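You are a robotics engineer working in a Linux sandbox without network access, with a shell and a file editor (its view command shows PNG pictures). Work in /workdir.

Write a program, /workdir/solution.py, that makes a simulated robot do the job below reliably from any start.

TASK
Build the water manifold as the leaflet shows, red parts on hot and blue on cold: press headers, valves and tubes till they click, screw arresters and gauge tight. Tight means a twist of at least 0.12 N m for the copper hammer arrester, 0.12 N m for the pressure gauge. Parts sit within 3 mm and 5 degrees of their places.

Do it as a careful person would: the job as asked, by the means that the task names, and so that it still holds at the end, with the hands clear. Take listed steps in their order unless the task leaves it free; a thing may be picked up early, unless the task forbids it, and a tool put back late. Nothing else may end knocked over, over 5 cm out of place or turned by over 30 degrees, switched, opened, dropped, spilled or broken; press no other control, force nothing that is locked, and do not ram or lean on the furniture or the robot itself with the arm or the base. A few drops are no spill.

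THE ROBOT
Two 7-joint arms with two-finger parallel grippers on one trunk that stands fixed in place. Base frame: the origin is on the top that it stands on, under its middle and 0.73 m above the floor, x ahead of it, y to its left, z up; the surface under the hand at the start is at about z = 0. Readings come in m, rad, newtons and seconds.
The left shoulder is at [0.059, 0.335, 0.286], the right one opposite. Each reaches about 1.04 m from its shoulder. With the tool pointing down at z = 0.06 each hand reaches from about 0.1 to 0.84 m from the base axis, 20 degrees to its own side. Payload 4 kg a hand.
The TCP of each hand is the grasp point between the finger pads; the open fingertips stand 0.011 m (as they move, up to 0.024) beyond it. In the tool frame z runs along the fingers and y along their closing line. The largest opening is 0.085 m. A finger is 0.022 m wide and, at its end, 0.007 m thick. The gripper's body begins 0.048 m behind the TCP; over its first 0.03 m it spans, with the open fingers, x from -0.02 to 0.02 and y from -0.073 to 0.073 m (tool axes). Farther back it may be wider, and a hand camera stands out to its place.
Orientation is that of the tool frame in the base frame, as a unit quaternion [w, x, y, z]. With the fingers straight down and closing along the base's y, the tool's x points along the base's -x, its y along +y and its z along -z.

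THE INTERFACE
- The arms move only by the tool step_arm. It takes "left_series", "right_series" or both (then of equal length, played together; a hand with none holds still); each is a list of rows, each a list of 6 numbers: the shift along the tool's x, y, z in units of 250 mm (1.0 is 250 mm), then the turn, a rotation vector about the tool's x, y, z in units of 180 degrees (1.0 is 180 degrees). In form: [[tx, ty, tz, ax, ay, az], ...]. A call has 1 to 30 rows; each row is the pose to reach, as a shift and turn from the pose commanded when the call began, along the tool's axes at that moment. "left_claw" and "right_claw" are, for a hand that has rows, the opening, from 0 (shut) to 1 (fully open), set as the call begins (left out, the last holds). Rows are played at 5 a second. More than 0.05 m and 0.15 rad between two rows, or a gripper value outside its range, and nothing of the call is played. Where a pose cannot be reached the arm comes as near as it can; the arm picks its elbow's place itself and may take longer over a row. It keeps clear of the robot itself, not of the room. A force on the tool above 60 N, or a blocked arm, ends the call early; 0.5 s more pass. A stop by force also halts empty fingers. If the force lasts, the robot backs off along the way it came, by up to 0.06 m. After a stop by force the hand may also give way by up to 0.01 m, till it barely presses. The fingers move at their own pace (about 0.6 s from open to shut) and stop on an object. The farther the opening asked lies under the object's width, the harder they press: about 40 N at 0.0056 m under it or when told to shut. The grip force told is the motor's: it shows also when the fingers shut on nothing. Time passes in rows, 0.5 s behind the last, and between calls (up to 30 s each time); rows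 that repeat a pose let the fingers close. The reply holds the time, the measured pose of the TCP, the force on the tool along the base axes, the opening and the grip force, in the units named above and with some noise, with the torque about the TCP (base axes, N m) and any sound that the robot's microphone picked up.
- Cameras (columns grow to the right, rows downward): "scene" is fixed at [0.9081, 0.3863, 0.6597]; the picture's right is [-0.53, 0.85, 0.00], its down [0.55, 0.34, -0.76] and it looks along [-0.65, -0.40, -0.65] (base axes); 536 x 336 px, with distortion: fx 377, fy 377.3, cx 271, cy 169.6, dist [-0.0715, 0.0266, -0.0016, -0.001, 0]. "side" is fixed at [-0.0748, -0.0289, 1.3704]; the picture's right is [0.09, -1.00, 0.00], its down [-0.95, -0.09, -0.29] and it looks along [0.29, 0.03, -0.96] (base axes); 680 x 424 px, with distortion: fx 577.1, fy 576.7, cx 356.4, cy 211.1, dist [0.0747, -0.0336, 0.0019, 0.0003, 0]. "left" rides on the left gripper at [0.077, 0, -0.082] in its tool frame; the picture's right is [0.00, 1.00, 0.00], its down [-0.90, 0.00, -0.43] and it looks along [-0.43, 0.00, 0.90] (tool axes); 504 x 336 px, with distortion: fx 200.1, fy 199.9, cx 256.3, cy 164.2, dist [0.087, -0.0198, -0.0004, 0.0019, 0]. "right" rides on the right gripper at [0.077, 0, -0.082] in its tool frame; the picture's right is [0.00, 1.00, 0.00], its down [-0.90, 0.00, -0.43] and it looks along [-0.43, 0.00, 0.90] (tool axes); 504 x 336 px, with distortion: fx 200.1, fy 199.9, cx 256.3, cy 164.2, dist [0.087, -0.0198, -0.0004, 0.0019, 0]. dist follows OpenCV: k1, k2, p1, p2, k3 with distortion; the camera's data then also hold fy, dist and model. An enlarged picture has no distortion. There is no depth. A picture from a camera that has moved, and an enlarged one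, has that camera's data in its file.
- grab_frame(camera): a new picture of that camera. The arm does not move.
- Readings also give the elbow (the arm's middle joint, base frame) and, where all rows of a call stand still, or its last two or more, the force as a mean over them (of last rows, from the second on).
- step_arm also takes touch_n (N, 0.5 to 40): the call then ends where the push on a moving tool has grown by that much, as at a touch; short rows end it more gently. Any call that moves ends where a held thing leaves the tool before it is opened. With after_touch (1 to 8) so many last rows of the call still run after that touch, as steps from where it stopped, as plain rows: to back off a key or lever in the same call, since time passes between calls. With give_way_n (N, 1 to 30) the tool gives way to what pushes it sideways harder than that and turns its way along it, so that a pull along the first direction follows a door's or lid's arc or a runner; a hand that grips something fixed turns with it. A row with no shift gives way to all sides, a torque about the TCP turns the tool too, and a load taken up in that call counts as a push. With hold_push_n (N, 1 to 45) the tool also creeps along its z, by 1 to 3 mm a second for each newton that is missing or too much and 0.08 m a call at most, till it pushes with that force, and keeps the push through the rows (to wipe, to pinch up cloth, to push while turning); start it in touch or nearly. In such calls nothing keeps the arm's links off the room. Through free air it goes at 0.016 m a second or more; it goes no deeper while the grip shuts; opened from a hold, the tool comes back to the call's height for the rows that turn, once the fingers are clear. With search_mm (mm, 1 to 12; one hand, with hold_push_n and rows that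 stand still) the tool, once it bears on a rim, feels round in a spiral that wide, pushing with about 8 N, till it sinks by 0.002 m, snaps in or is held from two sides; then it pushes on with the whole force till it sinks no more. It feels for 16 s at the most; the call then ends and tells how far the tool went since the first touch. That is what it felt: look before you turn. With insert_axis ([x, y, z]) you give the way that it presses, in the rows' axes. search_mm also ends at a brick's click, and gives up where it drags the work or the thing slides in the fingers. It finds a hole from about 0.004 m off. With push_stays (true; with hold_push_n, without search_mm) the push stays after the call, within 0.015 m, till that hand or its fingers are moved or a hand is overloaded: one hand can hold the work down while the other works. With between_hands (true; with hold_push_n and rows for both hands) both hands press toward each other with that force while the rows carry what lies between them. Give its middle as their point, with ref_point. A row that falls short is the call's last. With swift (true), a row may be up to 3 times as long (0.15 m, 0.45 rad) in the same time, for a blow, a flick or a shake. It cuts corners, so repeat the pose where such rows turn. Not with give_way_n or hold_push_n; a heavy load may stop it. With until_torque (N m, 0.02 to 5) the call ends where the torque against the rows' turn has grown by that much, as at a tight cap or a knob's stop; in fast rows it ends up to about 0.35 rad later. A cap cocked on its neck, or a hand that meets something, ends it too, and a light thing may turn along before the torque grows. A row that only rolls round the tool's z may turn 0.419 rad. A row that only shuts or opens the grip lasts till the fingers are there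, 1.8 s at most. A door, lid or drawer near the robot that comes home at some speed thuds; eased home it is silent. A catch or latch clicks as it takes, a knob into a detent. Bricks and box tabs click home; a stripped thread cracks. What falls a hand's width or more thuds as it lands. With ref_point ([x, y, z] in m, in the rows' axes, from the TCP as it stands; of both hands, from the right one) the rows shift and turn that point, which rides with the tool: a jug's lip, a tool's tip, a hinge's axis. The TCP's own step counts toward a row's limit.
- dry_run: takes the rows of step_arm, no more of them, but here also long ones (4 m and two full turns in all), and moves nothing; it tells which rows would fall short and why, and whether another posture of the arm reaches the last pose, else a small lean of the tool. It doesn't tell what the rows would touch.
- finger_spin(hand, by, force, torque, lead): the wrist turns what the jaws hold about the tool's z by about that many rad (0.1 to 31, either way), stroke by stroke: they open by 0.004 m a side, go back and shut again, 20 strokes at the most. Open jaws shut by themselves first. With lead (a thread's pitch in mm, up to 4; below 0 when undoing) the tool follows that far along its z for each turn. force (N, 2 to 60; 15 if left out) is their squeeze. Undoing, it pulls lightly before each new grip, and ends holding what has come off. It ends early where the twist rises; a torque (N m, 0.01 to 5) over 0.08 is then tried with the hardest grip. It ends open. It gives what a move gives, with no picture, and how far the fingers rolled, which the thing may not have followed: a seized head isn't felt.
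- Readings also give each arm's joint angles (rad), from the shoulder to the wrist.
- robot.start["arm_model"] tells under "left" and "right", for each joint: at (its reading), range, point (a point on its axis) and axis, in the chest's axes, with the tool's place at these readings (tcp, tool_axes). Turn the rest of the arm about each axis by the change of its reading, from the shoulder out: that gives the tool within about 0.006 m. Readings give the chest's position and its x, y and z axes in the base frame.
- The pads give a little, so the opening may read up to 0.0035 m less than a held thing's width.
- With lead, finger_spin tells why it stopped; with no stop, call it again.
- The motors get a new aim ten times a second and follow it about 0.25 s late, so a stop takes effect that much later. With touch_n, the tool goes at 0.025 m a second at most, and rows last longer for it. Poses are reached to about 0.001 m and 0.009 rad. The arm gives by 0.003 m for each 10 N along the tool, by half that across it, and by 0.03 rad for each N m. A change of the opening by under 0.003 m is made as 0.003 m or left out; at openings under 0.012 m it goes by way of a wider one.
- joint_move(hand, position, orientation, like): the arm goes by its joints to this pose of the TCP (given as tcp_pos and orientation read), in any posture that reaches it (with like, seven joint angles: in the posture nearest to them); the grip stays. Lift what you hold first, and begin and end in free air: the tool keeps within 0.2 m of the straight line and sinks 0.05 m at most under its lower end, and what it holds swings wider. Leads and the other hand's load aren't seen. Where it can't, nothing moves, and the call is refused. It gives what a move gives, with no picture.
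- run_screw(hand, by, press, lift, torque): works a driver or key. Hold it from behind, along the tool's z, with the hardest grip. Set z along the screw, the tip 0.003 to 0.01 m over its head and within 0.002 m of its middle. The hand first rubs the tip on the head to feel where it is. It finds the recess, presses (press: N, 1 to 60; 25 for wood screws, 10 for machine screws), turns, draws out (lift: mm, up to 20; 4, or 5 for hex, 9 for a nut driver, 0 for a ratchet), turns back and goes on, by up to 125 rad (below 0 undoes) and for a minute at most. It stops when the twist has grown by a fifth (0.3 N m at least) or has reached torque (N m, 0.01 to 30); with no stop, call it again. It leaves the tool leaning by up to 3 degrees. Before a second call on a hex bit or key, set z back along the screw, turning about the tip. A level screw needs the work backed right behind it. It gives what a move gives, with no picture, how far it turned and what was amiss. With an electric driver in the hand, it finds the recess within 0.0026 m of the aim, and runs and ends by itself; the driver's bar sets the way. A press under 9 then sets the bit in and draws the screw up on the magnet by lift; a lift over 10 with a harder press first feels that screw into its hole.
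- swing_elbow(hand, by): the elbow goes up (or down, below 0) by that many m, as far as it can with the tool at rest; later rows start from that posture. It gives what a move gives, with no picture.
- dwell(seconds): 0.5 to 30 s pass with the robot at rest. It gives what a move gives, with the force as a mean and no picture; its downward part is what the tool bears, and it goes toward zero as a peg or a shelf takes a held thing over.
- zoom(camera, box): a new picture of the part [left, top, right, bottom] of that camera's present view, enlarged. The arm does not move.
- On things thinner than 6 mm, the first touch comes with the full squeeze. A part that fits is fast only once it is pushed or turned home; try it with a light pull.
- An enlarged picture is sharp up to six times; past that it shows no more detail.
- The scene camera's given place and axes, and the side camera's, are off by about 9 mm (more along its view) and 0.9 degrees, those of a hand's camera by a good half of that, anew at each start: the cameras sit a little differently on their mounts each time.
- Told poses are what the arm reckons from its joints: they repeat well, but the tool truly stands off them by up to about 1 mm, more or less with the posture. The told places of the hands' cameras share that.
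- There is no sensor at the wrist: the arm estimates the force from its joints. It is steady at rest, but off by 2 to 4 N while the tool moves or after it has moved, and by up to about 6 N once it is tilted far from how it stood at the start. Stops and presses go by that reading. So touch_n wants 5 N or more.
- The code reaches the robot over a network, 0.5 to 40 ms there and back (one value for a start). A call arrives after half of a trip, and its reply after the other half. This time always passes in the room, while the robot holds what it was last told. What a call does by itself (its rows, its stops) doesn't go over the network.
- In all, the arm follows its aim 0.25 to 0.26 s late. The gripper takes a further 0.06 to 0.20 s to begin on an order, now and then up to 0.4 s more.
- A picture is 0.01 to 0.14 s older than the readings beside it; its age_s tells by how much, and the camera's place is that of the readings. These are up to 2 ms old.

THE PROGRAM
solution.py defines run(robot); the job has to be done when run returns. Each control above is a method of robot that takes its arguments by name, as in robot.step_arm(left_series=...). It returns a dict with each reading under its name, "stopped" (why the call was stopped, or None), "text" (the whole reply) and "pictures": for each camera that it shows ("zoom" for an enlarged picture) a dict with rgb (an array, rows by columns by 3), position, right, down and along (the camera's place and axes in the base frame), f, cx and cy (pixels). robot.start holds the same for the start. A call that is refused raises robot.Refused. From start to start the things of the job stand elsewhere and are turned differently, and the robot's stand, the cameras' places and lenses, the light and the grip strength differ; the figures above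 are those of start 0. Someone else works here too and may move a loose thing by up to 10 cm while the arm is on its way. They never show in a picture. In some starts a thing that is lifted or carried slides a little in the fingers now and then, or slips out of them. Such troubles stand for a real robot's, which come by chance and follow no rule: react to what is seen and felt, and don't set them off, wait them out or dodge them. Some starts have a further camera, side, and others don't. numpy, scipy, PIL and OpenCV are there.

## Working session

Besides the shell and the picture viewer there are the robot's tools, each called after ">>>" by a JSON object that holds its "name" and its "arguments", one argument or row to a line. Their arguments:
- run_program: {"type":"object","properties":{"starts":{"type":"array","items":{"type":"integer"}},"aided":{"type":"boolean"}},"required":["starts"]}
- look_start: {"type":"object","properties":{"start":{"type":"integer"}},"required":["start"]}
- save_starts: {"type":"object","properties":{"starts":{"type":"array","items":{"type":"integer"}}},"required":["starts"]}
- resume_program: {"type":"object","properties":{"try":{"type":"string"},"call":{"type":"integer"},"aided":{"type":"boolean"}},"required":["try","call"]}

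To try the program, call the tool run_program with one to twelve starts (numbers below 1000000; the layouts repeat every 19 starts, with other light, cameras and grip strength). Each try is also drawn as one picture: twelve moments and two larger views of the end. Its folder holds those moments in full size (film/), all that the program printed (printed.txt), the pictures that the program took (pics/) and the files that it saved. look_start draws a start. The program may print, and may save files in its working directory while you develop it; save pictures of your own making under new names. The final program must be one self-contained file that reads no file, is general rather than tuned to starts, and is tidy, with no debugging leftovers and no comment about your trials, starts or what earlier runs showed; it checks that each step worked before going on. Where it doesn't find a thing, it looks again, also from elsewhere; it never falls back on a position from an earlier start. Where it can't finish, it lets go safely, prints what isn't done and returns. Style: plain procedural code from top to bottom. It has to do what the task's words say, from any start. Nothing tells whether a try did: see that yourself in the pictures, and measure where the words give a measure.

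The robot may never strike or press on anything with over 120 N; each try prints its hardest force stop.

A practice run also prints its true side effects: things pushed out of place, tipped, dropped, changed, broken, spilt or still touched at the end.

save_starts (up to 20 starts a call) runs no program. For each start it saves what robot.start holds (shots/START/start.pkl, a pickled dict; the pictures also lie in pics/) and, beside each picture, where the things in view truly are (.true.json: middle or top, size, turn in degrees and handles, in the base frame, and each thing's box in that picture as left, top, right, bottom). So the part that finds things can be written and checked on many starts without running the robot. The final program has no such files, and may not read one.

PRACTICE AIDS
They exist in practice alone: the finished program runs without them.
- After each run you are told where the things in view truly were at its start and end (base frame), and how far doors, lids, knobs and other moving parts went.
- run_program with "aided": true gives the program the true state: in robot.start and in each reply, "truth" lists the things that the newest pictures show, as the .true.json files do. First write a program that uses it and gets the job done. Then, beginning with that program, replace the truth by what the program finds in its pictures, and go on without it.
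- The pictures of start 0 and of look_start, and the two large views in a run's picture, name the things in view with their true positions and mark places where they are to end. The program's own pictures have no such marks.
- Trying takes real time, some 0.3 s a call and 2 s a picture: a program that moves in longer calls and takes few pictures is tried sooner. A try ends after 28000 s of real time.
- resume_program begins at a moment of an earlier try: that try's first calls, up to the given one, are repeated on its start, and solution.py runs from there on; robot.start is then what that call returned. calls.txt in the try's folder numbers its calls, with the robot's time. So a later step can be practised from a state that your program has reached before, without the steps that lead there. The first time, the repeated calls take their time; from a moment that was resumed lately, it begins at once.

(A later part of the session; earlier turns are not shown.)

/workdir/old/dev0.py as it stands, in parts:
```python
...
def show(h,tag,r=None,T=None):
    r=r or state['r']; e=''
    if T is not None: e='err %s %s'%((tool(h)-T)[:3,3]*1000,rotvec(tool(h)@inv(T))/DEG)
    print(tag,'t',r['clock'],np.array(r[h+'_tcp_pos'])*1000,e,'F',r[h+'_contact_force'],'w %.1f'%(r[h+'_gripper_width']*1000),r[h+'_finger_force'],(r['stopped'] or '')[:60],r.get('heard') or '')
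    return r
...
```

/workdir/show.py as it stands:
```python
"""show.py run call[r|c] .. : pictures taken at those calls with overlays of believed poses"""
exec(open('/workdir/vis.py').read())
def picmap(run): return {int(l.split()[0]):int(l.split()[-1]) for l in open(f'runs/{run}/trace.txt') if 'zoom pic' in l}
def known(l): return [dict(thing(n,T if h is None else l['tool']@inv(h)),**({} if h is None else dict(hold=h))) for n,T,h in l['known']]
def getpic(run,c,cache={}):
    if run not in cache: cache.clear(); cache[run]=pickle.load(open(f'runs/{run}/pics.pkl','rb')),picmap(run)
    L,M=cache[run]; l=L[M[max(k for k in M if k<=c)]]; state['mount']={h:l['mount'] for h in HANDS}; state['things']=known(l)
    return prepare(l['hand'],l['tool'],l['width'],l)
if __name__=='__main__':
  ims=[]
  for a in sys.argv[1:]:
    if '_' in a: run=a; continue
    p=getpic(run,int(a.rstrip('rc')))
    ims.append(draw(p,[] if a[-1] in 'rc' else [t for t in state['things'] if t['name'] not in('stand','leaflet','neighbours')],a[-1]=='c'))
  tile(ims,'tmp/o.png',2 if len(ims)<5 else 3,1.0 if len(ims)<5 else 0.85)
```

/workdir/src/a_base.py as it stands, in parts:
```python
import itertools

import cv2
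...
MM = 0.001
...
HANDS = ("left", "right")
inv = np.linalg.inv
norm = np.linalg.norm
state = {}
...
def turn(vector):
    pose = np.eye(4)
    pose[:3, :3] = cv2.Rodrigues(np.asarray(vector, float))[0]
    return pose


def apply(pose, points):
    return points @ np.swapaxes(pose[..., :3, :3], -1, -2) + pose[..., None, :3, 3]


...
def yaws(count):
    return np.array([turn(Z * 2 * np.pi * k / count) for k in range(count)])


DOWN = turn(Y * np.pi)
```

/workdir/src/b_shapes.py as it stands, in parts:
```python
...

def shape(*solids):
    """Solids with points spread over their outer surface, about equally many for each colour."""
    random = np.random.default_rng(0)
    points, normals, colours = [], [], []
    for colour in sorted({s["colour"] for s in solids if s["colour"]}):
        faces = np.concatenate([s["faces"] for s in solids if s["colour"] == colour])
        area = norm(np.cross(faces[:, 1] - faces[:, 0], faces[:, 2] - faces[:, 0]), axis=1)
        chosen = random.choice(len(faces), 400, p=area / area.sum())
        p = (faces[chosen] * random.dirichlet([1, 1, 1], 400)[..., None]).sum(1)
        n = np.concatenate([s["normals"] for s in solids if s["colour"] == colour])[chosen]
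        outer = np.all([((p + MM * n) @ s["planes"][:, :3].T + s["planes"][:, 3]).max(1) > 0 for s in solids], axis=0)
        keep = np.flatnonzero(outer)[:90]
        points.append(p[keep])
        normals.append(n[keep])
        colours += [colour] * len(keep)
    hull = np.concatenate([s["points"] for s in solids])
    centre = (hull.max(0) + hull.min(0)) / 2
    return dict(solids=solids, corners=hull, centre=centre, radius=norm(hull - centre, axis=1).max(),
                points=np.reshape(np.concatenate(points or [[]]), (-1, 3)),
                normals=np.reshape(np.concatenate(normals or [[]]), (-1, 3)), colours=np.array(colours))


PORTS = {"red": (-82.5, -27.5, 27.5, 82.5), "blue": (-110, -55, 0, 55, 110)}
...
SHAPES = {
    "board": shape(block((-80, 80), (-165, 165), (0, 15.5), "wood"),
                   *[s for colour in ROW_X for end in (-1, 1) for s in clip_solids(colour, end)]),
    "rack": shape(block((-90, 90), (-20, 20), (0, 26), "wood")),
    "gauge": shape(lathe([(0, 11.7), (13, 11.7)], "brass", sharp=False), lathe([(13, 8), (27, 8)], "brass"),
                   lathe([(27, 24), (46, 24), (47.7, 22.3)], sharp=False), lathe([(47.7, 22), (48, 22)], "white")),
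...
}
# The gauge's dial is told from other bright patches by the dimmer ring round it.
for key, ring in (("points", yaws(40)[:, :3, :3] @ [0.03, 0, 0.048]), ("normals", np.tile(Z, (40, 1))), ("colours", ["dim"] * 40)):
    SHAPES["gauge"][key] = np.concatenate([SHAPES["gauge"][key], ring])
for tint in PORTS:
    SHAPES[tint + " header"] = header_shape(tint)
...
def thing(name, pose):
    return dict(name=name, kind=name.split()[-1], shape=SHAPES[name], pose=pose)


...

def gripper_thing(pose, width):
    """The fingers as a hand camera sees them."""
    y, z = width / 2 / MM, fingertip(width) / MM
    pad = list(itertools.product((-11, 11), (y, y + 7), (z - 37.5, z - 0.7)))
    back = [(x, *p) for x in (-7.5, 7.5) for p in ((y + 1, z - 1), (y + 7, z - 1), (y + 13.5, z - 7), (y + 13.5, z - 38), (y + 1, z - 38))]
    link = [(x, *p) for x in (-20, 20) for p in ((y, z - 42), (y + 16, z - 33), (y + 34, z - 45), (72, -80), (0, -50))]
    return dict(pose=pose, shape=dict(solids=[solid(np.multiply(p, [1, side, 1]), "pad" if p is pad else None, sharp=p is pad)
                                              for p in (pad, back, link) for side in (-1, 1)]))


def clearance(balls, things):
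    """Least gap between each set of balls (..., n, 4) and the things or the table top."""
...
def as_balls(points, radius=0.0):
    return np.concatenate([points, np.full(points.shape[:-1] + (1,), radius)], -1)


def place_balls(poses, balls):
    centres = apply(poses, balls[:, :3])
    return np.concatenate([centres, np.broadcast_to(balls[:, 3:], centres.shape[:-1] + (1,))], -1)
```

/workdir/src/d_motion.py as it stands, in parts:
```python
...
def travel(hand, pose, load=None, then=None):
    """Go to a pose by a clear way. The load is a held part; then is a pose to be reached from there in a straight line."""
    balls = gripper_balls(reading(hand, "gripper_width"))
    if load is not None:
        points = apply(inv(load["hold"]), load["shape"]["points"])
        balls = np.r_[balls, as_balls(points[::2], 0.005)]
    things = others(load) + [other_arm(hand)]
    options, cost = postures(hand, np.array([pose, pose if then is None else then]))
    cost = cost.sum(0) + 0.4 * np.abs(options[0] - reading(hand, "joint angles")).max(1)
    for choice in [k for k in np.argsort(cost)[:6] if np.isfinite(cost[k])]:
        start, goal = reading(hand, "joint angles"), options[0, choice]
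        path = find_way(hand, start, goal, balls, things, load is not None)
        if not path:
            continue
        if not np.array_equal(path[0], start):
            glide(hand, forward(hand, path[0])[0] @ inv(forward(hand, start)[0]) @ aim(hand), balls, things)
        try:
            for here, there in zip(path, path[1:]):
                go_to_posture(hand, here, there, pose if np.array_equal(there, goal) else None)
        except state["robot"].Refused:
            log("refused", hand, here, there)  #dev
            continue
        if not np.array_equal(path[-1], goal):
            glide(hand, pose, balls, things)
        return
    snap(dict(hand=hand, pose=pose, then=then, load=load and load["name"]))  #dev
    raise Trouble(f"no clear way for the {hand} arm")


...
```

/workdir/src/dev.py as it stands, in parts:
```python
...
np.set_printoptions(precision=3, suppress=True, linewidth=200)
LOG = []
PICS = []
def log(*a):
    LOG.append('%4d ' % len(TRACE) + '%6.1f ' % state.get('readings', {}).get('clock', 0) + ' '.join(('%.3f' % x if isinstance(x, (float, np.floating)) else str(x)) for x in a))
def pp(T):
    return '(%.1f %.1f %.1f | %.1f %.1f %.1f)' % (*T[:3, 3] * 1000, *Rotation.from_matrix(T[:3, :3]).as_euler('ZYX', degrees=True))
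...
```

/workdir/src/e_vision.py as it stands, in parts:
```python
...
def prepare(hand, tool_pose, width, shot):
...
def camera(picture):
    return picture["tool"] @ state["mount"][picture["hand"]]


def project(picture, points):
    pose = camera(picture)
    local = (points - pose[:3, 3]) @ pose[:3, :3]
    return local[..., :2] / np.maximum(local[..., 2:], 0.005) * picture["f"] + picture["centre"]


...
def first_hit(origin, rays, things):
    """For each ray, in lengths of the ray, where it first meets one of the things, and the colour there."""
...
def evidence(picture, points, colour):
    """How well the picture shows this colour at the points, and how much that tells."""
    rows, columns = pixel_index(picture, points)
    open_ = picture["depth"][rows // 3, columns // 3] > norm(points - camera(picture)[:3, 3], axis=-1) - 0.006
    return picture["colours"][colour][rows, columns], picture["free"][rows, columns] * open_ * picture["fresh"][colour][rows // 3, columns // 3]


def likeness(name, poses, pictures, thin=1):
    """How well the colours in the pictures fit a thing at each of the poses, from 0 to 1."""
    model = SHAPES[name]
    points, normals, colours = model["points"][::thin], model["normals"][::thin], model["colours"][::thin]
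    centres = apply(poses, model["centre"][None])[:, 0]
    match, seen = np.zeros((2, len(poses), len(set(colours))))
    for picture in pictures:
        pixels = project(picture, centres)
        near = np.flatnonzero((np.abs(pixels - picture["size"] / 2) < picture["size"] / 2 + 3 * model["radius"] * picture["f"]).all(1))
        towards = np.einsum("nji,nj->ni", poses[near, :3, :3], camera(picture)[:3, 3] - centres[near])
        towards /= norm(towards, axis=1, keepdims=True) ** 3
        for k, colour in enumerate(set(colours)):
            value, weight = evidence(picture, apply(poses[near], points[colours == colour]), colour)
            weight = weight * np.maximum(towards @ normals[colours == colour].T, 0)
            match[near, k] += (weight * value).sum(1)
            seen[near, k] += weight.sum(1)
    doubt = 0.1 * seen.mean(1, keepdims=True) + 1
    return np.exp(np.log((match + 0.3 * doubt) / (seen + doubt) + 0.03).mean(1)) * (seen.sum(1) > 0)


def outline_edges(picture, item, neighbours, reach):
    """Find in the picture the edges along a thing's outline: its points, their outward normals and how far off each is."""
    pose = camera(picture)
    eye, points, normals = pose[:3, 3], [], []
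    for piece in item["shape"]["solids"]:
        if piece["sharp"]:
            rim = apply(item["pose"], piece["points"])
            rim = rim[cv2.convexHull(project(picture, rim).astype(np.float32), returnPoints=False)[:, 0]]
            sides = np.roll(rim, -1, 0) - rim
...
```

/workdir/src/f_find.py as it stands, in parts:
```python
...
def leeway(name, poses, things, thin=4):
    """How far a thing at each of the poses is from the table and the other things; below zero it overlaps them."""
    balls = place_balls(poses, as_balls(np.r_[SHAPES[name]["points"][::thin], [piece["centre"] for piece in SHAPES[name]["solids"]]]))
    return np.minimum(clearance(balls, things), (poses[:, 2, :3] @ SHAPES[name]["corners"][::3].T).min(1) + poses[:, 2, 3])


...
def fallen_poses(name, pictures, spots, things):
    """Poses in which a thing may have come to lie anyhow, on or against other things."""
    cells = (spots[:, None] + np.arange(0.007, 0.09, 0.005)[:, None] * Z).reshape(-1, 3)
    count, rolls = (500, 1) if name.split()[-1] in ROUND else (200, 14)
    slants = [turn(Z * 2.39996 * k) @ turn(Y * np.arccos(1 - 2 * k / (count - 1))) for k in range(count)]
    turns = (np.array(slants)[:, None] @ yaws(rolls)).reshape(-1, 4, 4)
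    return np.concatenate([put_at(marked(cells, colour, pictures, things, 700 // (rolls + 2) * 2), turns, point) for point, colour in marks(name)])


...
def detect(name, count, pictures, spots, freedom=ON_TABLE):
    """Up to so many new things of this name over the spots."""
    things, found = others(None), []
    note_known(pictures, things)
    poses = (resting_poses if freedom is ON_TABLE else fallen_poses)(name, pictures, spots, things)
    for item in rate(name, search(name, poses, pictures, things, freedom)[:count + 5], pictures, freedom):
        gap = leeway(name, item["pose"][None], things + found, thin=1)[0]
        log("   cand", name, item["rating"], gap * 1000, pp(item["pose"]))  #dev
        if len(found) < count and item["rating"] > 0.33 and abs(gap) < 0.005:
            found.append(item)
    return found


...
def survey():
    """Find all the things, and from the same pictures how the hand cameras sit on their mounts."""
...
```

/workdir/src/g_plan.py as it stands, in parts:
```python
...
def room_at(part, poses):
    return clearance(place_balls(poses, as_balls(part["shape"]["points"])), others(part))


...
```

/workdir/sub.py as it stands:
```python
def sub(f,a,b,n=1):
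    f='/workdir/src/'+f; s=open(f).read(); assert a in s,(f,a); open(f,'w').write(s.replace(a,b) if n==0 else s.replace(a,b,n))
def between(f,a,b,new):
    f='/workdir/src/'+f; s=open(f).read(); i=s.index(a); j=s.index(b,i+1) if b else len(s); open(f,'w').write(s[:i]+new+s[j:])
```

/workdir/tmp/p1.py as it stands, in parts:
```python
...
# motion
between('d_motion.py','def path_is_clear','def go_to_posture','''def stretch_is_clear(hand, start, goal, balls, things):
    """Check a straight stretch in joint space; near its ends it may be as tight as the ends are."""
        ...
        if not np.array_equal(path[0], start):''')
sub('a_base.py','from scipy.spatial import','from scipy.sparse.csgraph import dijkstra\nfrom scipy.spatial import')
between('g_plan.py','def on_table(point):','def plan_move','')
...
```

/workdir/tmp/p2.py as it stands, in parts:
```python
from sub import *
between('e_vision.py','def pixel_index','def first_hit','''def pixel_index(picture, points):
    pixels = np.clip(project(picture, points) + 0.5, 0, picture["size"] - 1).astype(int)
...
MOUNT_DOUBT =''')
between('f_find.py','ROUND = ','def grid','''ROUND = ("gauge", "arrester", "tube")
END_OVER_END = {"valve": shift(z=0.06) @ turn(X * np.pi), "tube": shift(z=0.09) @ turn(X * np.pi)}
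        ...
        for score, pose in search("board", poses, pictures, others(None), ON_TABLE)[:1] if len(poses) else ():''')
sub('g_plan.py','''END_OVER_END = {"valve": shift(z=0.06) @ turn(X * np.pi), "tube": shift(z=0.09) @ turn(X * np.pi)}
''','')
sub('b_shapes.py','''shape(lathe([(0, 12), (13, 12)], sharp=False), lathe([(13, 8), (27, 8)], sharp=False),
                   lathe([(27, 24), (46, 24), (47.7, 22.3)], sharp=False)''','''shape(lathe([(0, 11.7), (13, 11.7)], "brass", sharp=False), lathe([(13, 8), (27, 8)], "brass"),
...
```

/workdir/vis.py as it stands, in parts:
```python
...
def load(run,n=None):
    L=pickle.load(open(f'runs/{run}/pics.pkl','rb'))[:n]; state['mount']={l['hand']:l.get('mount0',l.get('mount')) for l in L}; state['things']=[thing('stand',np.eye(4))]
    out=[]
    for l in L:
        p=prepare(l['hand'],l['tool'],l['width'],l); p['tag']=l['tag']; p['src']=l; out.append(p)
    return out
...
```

```bash
cd /workdir && cat > tmp/p3.py <<'E'
from sub import *
sub('a_base.py','import itertools\n','import functools\nimport itertools\n')
sub('a_base.py','''DOWN = turn''','''def slants(count):
    """Turns that spread the z axis evenly over all directions."""
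    return np.array([turn(Z * 2.39996 * k) @ turn(Y * np.arccos(1 - 2 * k / (count - 1))) for k in range(count)])


DOWN = turn''')
between('b_shapes.py','def shape(','PORTS = ','''def spread(pieces, solids):
    """Points spread over these pieces where they are outside all the solids, and the normals there."""
    random, faces = np.random.default_rng(0), np.concatenate([piece["faces"] for piece in pieces])
    area = norm(np.cross(faces[:, 1] - faces[:, 0], faces[:, 2] - faces[:, 0]), axis=1)
    chosen = random.choice(len(faces), 400, p=area / area.sum())
    points = (faces[chosen] * random.dirichlet([1, 1, 1], 400)[..., None]).sum(1)
    normals = np.concatenate([piece["normals"] for piece in pieces])[chosen]
    outer = np.all([((points + MM * normals) @ s["planes"][:, :3].T + s["planes"][:, 3]).max(1) > 0 for s in solids], axis=0)
    return points[outer], normals[outer]


def shape(*solids):
    hull = np.concatenate([piece["points"] for piece in solids])
    centre = (hull.max(0) + hull.min(0)) / 2
    return dict(solids=solids, corners=hull, centre=centre, radius=norm(hull - centre, axis=1).max(),
                skin=np.r_[spread(solids, solids)[0][:140], [piece["centre"] for piece in solids]])


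''')
between('b_shapes.py',"# The gauge's dial",'for tint in PORTS','')
sub('b_shapes.py','(13, 11.7)], "brass", sharp=False)','(13, 11.7)], "brass")')
sub('b_shapes.py','''def gripper_thing(pose, width):''','''def gripper_thing(pose, width):''')
sub('d_motion.py','''        points = apply(inv(load["hold"]), load["shape"]["points"])
        balls = np.r_[balls, as_balls(points[::2], 0.005)]''','''        balls = np.r_[balls, as_balls(apply(inv(load["hold"]), load["shape"]["skin"]), 0.004)]''')
sub('g_plan.py','as_balls(part["shape"]["points"])','as_balls(part["shape"]["skin"])')
between('e_vision.py','def likeness','def outline_edges','''SIGHTS = slants(150)[:, :3, 2]


@functools.lru_cache(None)
def looks(name):
    """For each colour of a thing: points that have it, and how well each of them shows from each direction."""
    model, result = SHAPES[name], {}
    for colour in sorted({piece["colour"] for piece in model["solids"]} - {None}):
        points, normals = (values[:90] for values in spread([piece for piece in model["solids"] if piece["colour"] == colour], model["solids"]))
        shown = [first_hit(sight, points - sight, [thing(name, np.eye(4))])[0] > 0.998 for sight in SIGHTS]
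        result[colour] = points, np.maximum(SIGHTS @ normals.T, 0) * shown
    if name == "gauge":
        # The dial is told from other bright patches by the dimmer ring round it.
        result["dim"] = slants(45)[:, :3, 1] * 0.03 + 0.048 * Z, np.outer(np.maximum(SIGHTS[:, 2], 0), np.ones(45))
    return result


def likeness(name, poses, pictures, thin=1):
    """How well the colours in the pictures fit a thing at each of the poses, from 0 to 1."""
    model = SHAPES[name]
    centres = apply(poses, model["centre"][None])[:, 0]
    match, seen = np.zeros((2, len(poses), len(looks(name))))
    for picture in pictures:
        pixels = project(picture, centres)
        near = np.flatnonzero((np.abs(pixels - picture["size"] / 2) < picture["size"] / 2 + 3 * model["radius"] * picture["f"]).all(1))
        towards = np.einsum("nji,nj->ni", poses[near, :3, :3], camera(picture)[:3, 3] - centres[near])
        sight = (towards @ SIGHTS.T).argmax(1)
        for k, (colour, (points, shown)) in enumerate(looks(name).items()):
            value, weight = evidence(picture, apply(poses[near], points[::thin]), colour)
            weight = weight * shown[sight, ::thin] / (towards ** 2).sum(1, keepdims=True)
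            match[near, k] += (weight * value).sum(1)
            seen[near, k] += weight.sum(1)
    doubt = 0.1 * seen.mean(1, keepdims=True) + 1
    return np.exp(np.log((match + 0.4 * doubt) / (seen + doubt) + 0.03).mean(1)) * (seen.sum(1) > 0)


''')
sub('f_find.py','''    balls = place_balls(poses, as_balls(np.r_[SHAPES[name]["points"][::thin], [piece["centre"] for piece in SHAPES[name]["solids"]]]))
    return np.minimum(clearance(balls, things), (poses[:, 2, :3] @ SHAPES[name]["corners"][::3].T).min(1) + poses[:, 2, 3])''','''    balls = place_balls(poses, as_balls(SHAPES[name]["skin"][::-thin]))
    return np.minimum(clearance(balls, things), balls[..., 2].min(1))''')
sub('f_find.py','''    slants = [turn(Z * 2.39996 * k) @ turn(Y * np.arccos(1 - 2 * k / (count - 1))) for k in range(count)]
    turns = (np.array(slants)[:, None] @ yaws(rolls)).reshape(-1, 4, 4)''','''    turns = (slants(count)[:, None] @ yaws(rolls)).reshape(-1, 4, 4)''')
sub('f_find.py','''            found.append(item)
    return found''','''            found.append(item)
            log("found", name, item["rating"], pp(item["pose"]))  #dev
    return found''')
sub('f_find.py','''        log("   cand", name, item["rating"], gap * 1000, pp(item["pose"]))  #dev
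''','''        if VERBOSE: log("   cand", name, item["rating"], gap * 1000, pp(item["pose"]))  #dev
''')
sub('dev.py','LOG = []','LOG = []\nVERBOSE = False')
E
python tmp/p3.py && cat > t8.py <<'E'
"""offline survey on a run's first pictures"""
exec(open('/workdir/show.py').read().split("if __name__")[0])
VERBOSE='v' in sys.argv
for run in [a for a in sys.argv[1:] if '_' in a]:
    s=int(run.split('start')[1]); LOG.clear()
    L=pickle.load(open(f'runs/{run}/pics.pkl','rb')); M=picmap(run)
    end=[int(l.split()[0]) for l in open(f'runs/{run}/log.txt') if ' survey ' in l][0]
    L=L[:max(v for k,v in M.items() if k<=end)+1]
    state['mount']={h:[l['mount'] for l in L if l['hand']==h][0] for h in HANDS}; state['things']=[thing('stand',np.eye(4))]
    P=[prepare(l['hand'],l['tool'],l['width'],l) for l in L]; first=[k for k,l in enumerate(L) if len(l['known'])>1][0]
    it=iter([P[k:k+2] for k in range(0,first,2)])
    view=lambda *a: next(it,[]); rounds=iter([P[first:],[]]); look_round=lambda *a: next(rounds)
    t0=time.time(); survey(); print(run,'%.0fs'%(time.time()-t0)); 
    print(' '.join('%s%s %s'%(l.split()[3][0],l.split()[4][0],l.split('(')[0].split()[-1][:4]) if 'found' in l else '\n'+l[:230]+'\n' for l in LOG))
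E
python t8.py 017_start0 017_start2 017_start6 017_start9
```

```text
017_start0 34s

   0    0.0 board 0.951 (292.0 24.0 0.0 | 0.2 0.0 0.0)
 rr 0.66 br 0.40 a0 0.60 a0 0.56 bh 0.45 rh 0.52 rv 0.64 rv 0.56 rv 0.50 bv 0.47 bv 0.42 bv 0.39 g0 0.38 
   0    0.0 survey [0.84 0.84 0.56 0.77 0.84 0.75 0.77 0.92 0.88 0.82 0.79 0.64 0.69 0.63] (284.3 26.2 0.0 | -0.3 -0.0 -0.0) ['(80.5 -1.4 -79.2 | 90.2 0.3 -25.2)', '(75.2 -5.7 -75.6 | 90.4 -0.1 -24.1)'] {'red rack': 0, 'blue rack'

017_start2 53s

   0    0.0 board 0.937 (281.0 25.0 0.0 | 1.4 0.0 0.0)
 rr 0.65 br 0.68 a0 0.60 a0 0.41 bh 0.54 rh 0.66 rv 0.64 rv 0.57 rv 0.57 bv 0.71 bv 0.64 g0 0.42 
   0    0.0 survey [0.92 0.82 0.84 0.93 0.48 0.8  0.87 0.91 0.83 0.89 0.92 0.95 0.6 ] (285.6 26.8 -0.0 | 0.0 -0.0 0.0) ['(73.2 3.2 -86.3 | 90.6 0.1 -25.6)', '(69.3 -1.2 -71.4 | 90.0 0.2 -26.3)'] {'red rack': 0, 'blue rack': 0, 'ar
 bv 0.48 
   0    0.0 survey [0.9  0.81 0.84 0.6  0.57 0.8  0.87 0.9  0.82 0.89 0.92 0.95 0.6  0.75] (285.7 26.7 -0.0 | -0.0 -0.0 -0.0) ['(73.4 3.3 -86.1 | 90.6 0.1 -25.6)', '(69.3 -1.2 -71.2 | 90.0 0.2 -26.3)'] {'red rack': 0, 'blue rack':

017_start6 49s

   0    0.0 board 0.884 (288.0 78.0 0.0 | 1.4 0.0 0.0)
 rr 0.68 a0 0.68 a0 0.64 bh 0.60 rh 0.67 rv 0.71 rv 0.70 rv 0.62 bv 0.77 bv 0.66 bv 0.65 g0 0.38 
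   0    0.0 survey [0.88 0.81 0.94 0.88 0.87 0.91 0.9  0.94 0.92 0.94 0.87 0.86 0.61] (285.5 76.4 0.0 | -0.1 -0.0 -0.0) ['(74.2 4.5 -78.4 | 90.2 -0.5 -25.1)', '(75.3 2.5 -78.2 | 89.8 0.0 -26.0)'] {'red rack': 0, 'blue rack': 1, 'a
 
   0    0.0 survey [0.88 0.8  0.95 0.88 0.86 0.91 0.9  0.95 0.92 0.95 0.87 0.87 0.6 ] (285.5 76.4 0.0 | -0.1 -0.0 -0.0) ['(74.1 4.5 -78.4 | 90.2 -0.5 -25.0)', '(75.3 2.4 -78.2 | 89.8 0.0 -26.0)'] {'red rack': 0, 'blue rack': 1, 'a

017_start9 28s

   0    0.0 board 0.929 (283.0 31.0 0.0 | 0.6 0.0 0.0)
 rr 0.72 br 0.61 a0 0.70 a0 0.67 bh 0.61 rh 0.62 rv 0.82 rv 0.74 rv 0.69 bv 0.64 bv 0.63 bv 0.57 g0 0.47 
   0    0.0 survey [0.8  0.84 0.8  0.88 0.92 0.87 0.88 0.94 0.89 0.89 0.85 0.87 0.74 0.63] (284.8 26.8 -0.0 | -0.0 0.0 -0.0) ['(76.3 0.2 -88.1 | 89.8 -0.3 -25.8)', '(76.2 -0.4 -85.8 | 89.9 -0.1 -25.7)'] {'red rack': 0, 'blue rack'
```

```bash
cd /workdir && cat > tmp/p4.py <<'E'
from sub import *
sub('e_vision.py','''    return np.exp(np.log((match + 0.4 * doubt) / (seen + doubt) + 0.03).mean(1)) * (seen.sum(1) > 0)''','''    fits = np.log((match + 0.3 * doubt) / (seen + doubt) + 0.03)
    return np.exp(np.average(fits, axis=1, weights=0.25 + seen / (seen + doubt))) * (seen.sum(1) > 0)''')
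E
python tmp/p4.py; python show.py 017_start6 229 314 459 495 547 389
```

```text
(no output)
```

View /workdir/tmp/o.png

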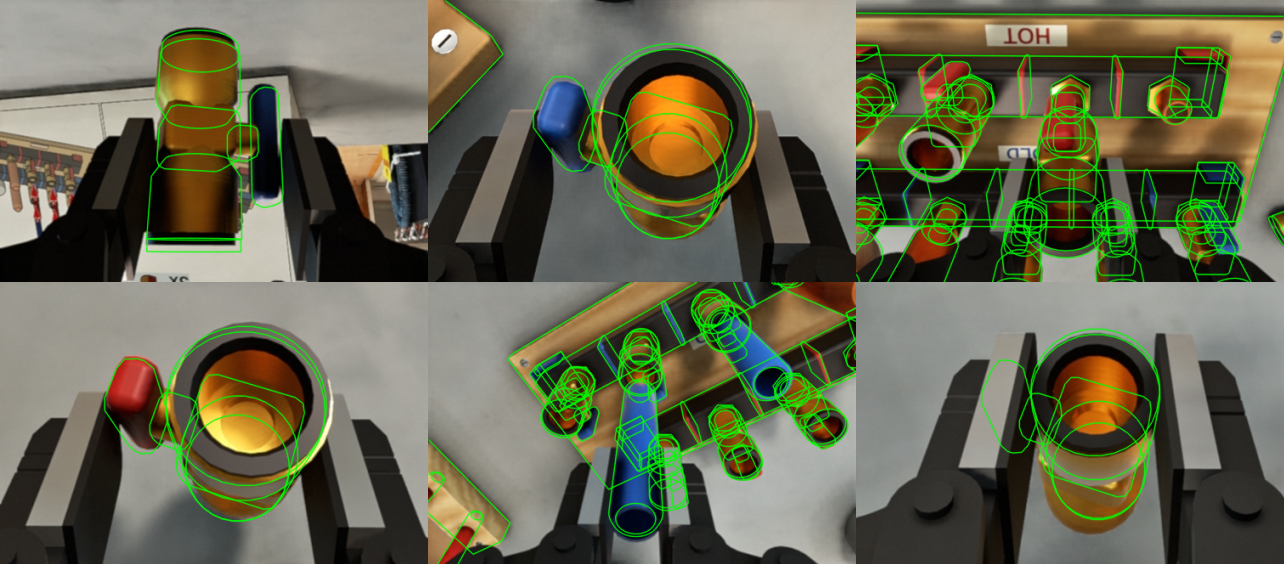

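```bash
cd /workdir && for s in 0 2 9; do echo "== $s"; grep -E " hold " runs/017_start$s/log.txt | sed -E 's/ +/ /g; s/-0\.0/0/g; s/ 0\.0/ 0/g; s/\(0\.0/(0/' | cut -d' ' -f2,5- | grep -v -E "\(0 0 0 \| 0 0 0\) E\[-?[01]\.. -?[01]\.. -?0(\..)? y-?[0-9]+ t(0|1|90) "; done; grep -h -E "touch .*tube" runs/017_start{0,2,6}/log.txt | cut -c1-80
```

```text
== 0
190 [0.77 0.67 0.11] (0 0 0 | 0 0 0) E[-0.3 0.4 -1.2 y80 t0 z[30, 130]]
268 [0.56 0.47 0.62] (-0.8 -1.5 -2.0 | 1.2 0.6 0.8) E[-0.8 1.7 -2.6 y-89 t1 z[30, 91]]
311 [0.59 0.45 0.64] (-1.0 -1.1 -2.7 | 1.6 0.1 0.6) E[-1.0 1.7 -2.2 y-69 t0 z[29, 90]]
361 [0.46 0.37 0.6 ] (-1.1 -0.9 -2.4 | 2.9 0.4 0.7) E[-0.6 -0.2 -2.7 y71 t1 z[30, 90]]
395 [0.56 0.42 0.38] (0 0 0 | 0 0 0) E[0.5 0.3 -1.4 y111 t1 z[30, 91]]
429 [0.44 0.42 0.68] (-0.9 -1.0 -0.5 | 0.5 0.4 -0.2) E[-1.4 0.8 0 y-90 t0 z[28, 89]]
484 [0.45 0.4 0.61] (5.3 -0.7 -4.7 | 1.9 -0.5 -0.5) E[3.6 54.6 34.6 y-119 t0 z[94, 184]]
492 [0.44 0.5 0.61] (-4.5 1.1 1.2 | 0.4 4.8 0.7) E[-0.2 55.0 41.0 y-119 t0 z[94, 184]]
== 2
88 [0.86 0.78 0.64] (0 0 0 | 0 0 0) E[0 -0.2 0.1 y-90 t0 z[56, 108]]
129 [0.76 0.82 0.53] (0 0 1.0 | 0 0 0) E[0.1 -0.1 0.9 y-129 t0 z[84, 132]]
148 [0.84 0.75 0.62] (0 0 0 | 0 0 0) E[-0.3 -0.3 -1.0 y-80 t0 z[30, 130]]
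246 [0.85 0.75 0.44] (0 0 0 | 0 0 0) E[2.5 0.1 -0.5 y167 t1 z[84, 184]]
265 [0.57 0.41 0.61] (-0.7 -0.6 -1.9 | 1.7 -0.2 0.4) E[-0.1 -0.9 -2.1 y51 t0 z[29, 90]]
305 [0.52 0.4 0.62] (-0.8 -0.5 -1.4 | 1.5 -0.1 0.5) E[0.4 -0.6 -1.1 y71 t0 z[29, 89]]
340 [0.54 0.46 0.65] (-0.9 -0.1 0.4 | 0.7 0.1 -0.1) E[-0.5 -0.8 0.1 y-90 t0 z[29, 90]]
376 [0.61 0.55 0.7 ] (-2.3 0 0.3 | 9.3 1.9 -0.9) E[-0.2 -0.1 0.1 y-15 t2 z[29, 90]]
413 [0.64 0.55 0.65] (-0.4 -1.8 -1.9 | 1.6 0.6 0.9) E[-0.7 1.8 0.1 y-89 t0 z[28, 89]]
446 [0.5 0.54 0.67] (-0.3 -1.7 -0.8 | 1.3 0.5 1.0) E[0.3 2.1 -0.2 y-90 t0 z[30, 90]]
502 [0.67 0.59 0.57] (0 0 0 | 0 0 0) E[1.1 55.3 40.3 y-30 t0 z[94, 184]]
519 [0.74 0.64 0.64] (0 0 0 | 0 0 0) E[2.7 -1.0 0.5 y-120 t0 z[134, 224]]
527 [0.39 0.43 0.54] (4.6 0.7 0.4 | -0.1 -4.3 0.7) E[3.3 -1.7 -1.3 y-107 t7 z[135, 227]]
535 [0.24 0.48 0.31] (0 0 -2.2 | 0 0 0) E[5.7 -3.1 -3.8 y-105 t9 z[135, 227]]
== 9
99 [0.21 0.78 0.62] (0 0 -5.3 | 0 0 0) E[-0.2 0.9 0.3 y132 t1 z[79, 127]]
116 [0.33 0.19 0.38] (3.2 0.2 2.6 | -0.3 1.6 0.6) E[-1.8 0.4 -4.1 y-110 t90 z[28, 59]]
133 [0.86 0.76 0.64] (0 0 0 | 0 0 0) E[-0.1 0.5 -1.0 y180 t0 z[31, 131]]
232 [0.53 0.42 0.65] (-0.6 -0.6 1.2 | 0.6 -0.3 0.3) E[1.4 0.3 -0.7 y91 t90 z[23, 58]]
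249 [0.88 0.79 0.67] (0 0 0 | 0 0 0) E[-1.5 -0.2 -1.1 y-89 t1 z[31, 91]]
298 [0.72 0.73 0.61] (0 0 -0.5 | 0 0 0) E[0.8 -0.7 -1.0 y31 t1 z[30, 90]]
331 [0.35 0.28 0.64] (-1.2 -0.5 0.1 | 1.0 -0.2 1.0) E[0.2 0.7 -1.3 y163 t90 z[23, 58]]
348 [0.67 0.68 0.69] (0.1 -1.7 -0.6 | -2.7 -0.2 -1.4) E[-1.0 -0.3 -1.0 y-93 t1 z[30, 90]]
389 [0.51 0.41 0.53] (-1.0 -0.8 -0.5 | 0.1 0.6 0.1) E[-0.8 0.3 -0.1 y29 t90 z[23, 58]]
433 [0.55 0.43 0.62] (-0.7 -1.3 -2.4 | 2.2 0.3 0.7) E[0.4 1.0 -2.2 y91 t180 z[30, 91]]
449 [0.72 0.63 0.5 ] (0 0 0 | 0 0 0) E[-0.2 0.3 0.1 y88 t180 z[91, 151]]
 467 1197.1 touch blue tube (0.6 -0.2 17.1 | 0.1 -0.0 -0.2)
 487 1239.4 touch blue tube (0.1 -0.2 12.7 | -0.0 0.1 0.1)
 495 1262.6 touch blue tube (0.0 -0.3 12.9 | 0.0 0.1 -0.2)
 513 1294.4 touch blue tube (0.0 0.0 16.9 | 0.1 0.1 0.0)
 535 1351.3 touch red tube (0.3 0.4 17.0 | 0.3 -0.3 0.1)
 554 1394.4 touch red tube (0.3 0.3 0.3 | 0.1 0.0 -0.0)
 484 1188.0 touch blue tube (0.2 0.2 16.9 | -0.1 0.0 -0.0)
 504 1224.3 touch blue tube (-0.1 -0.5 0.6 | 0.2 -0.1 -0.0)
 522 1249.2 touch blue tube (0.1 0.3 17.1 | 0.2 0.1 -0.0)
 530 1272.3 touch blue tube (-0.4 0.6 16.6 | 0.1 -0.1 0.2)
 538 1295.3 touch blue tube (-0.7 0.4 13.8 | -0.1 0.0 -0.0)
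 531 1436.0 touch blue tube (-0.2 -0.3 0.2 | -0.0 -0.1 -0.1)
 550 1462.0 touch blue tube (0.2 0.4 16.0 | 0.1 -0.1 0.2)
```

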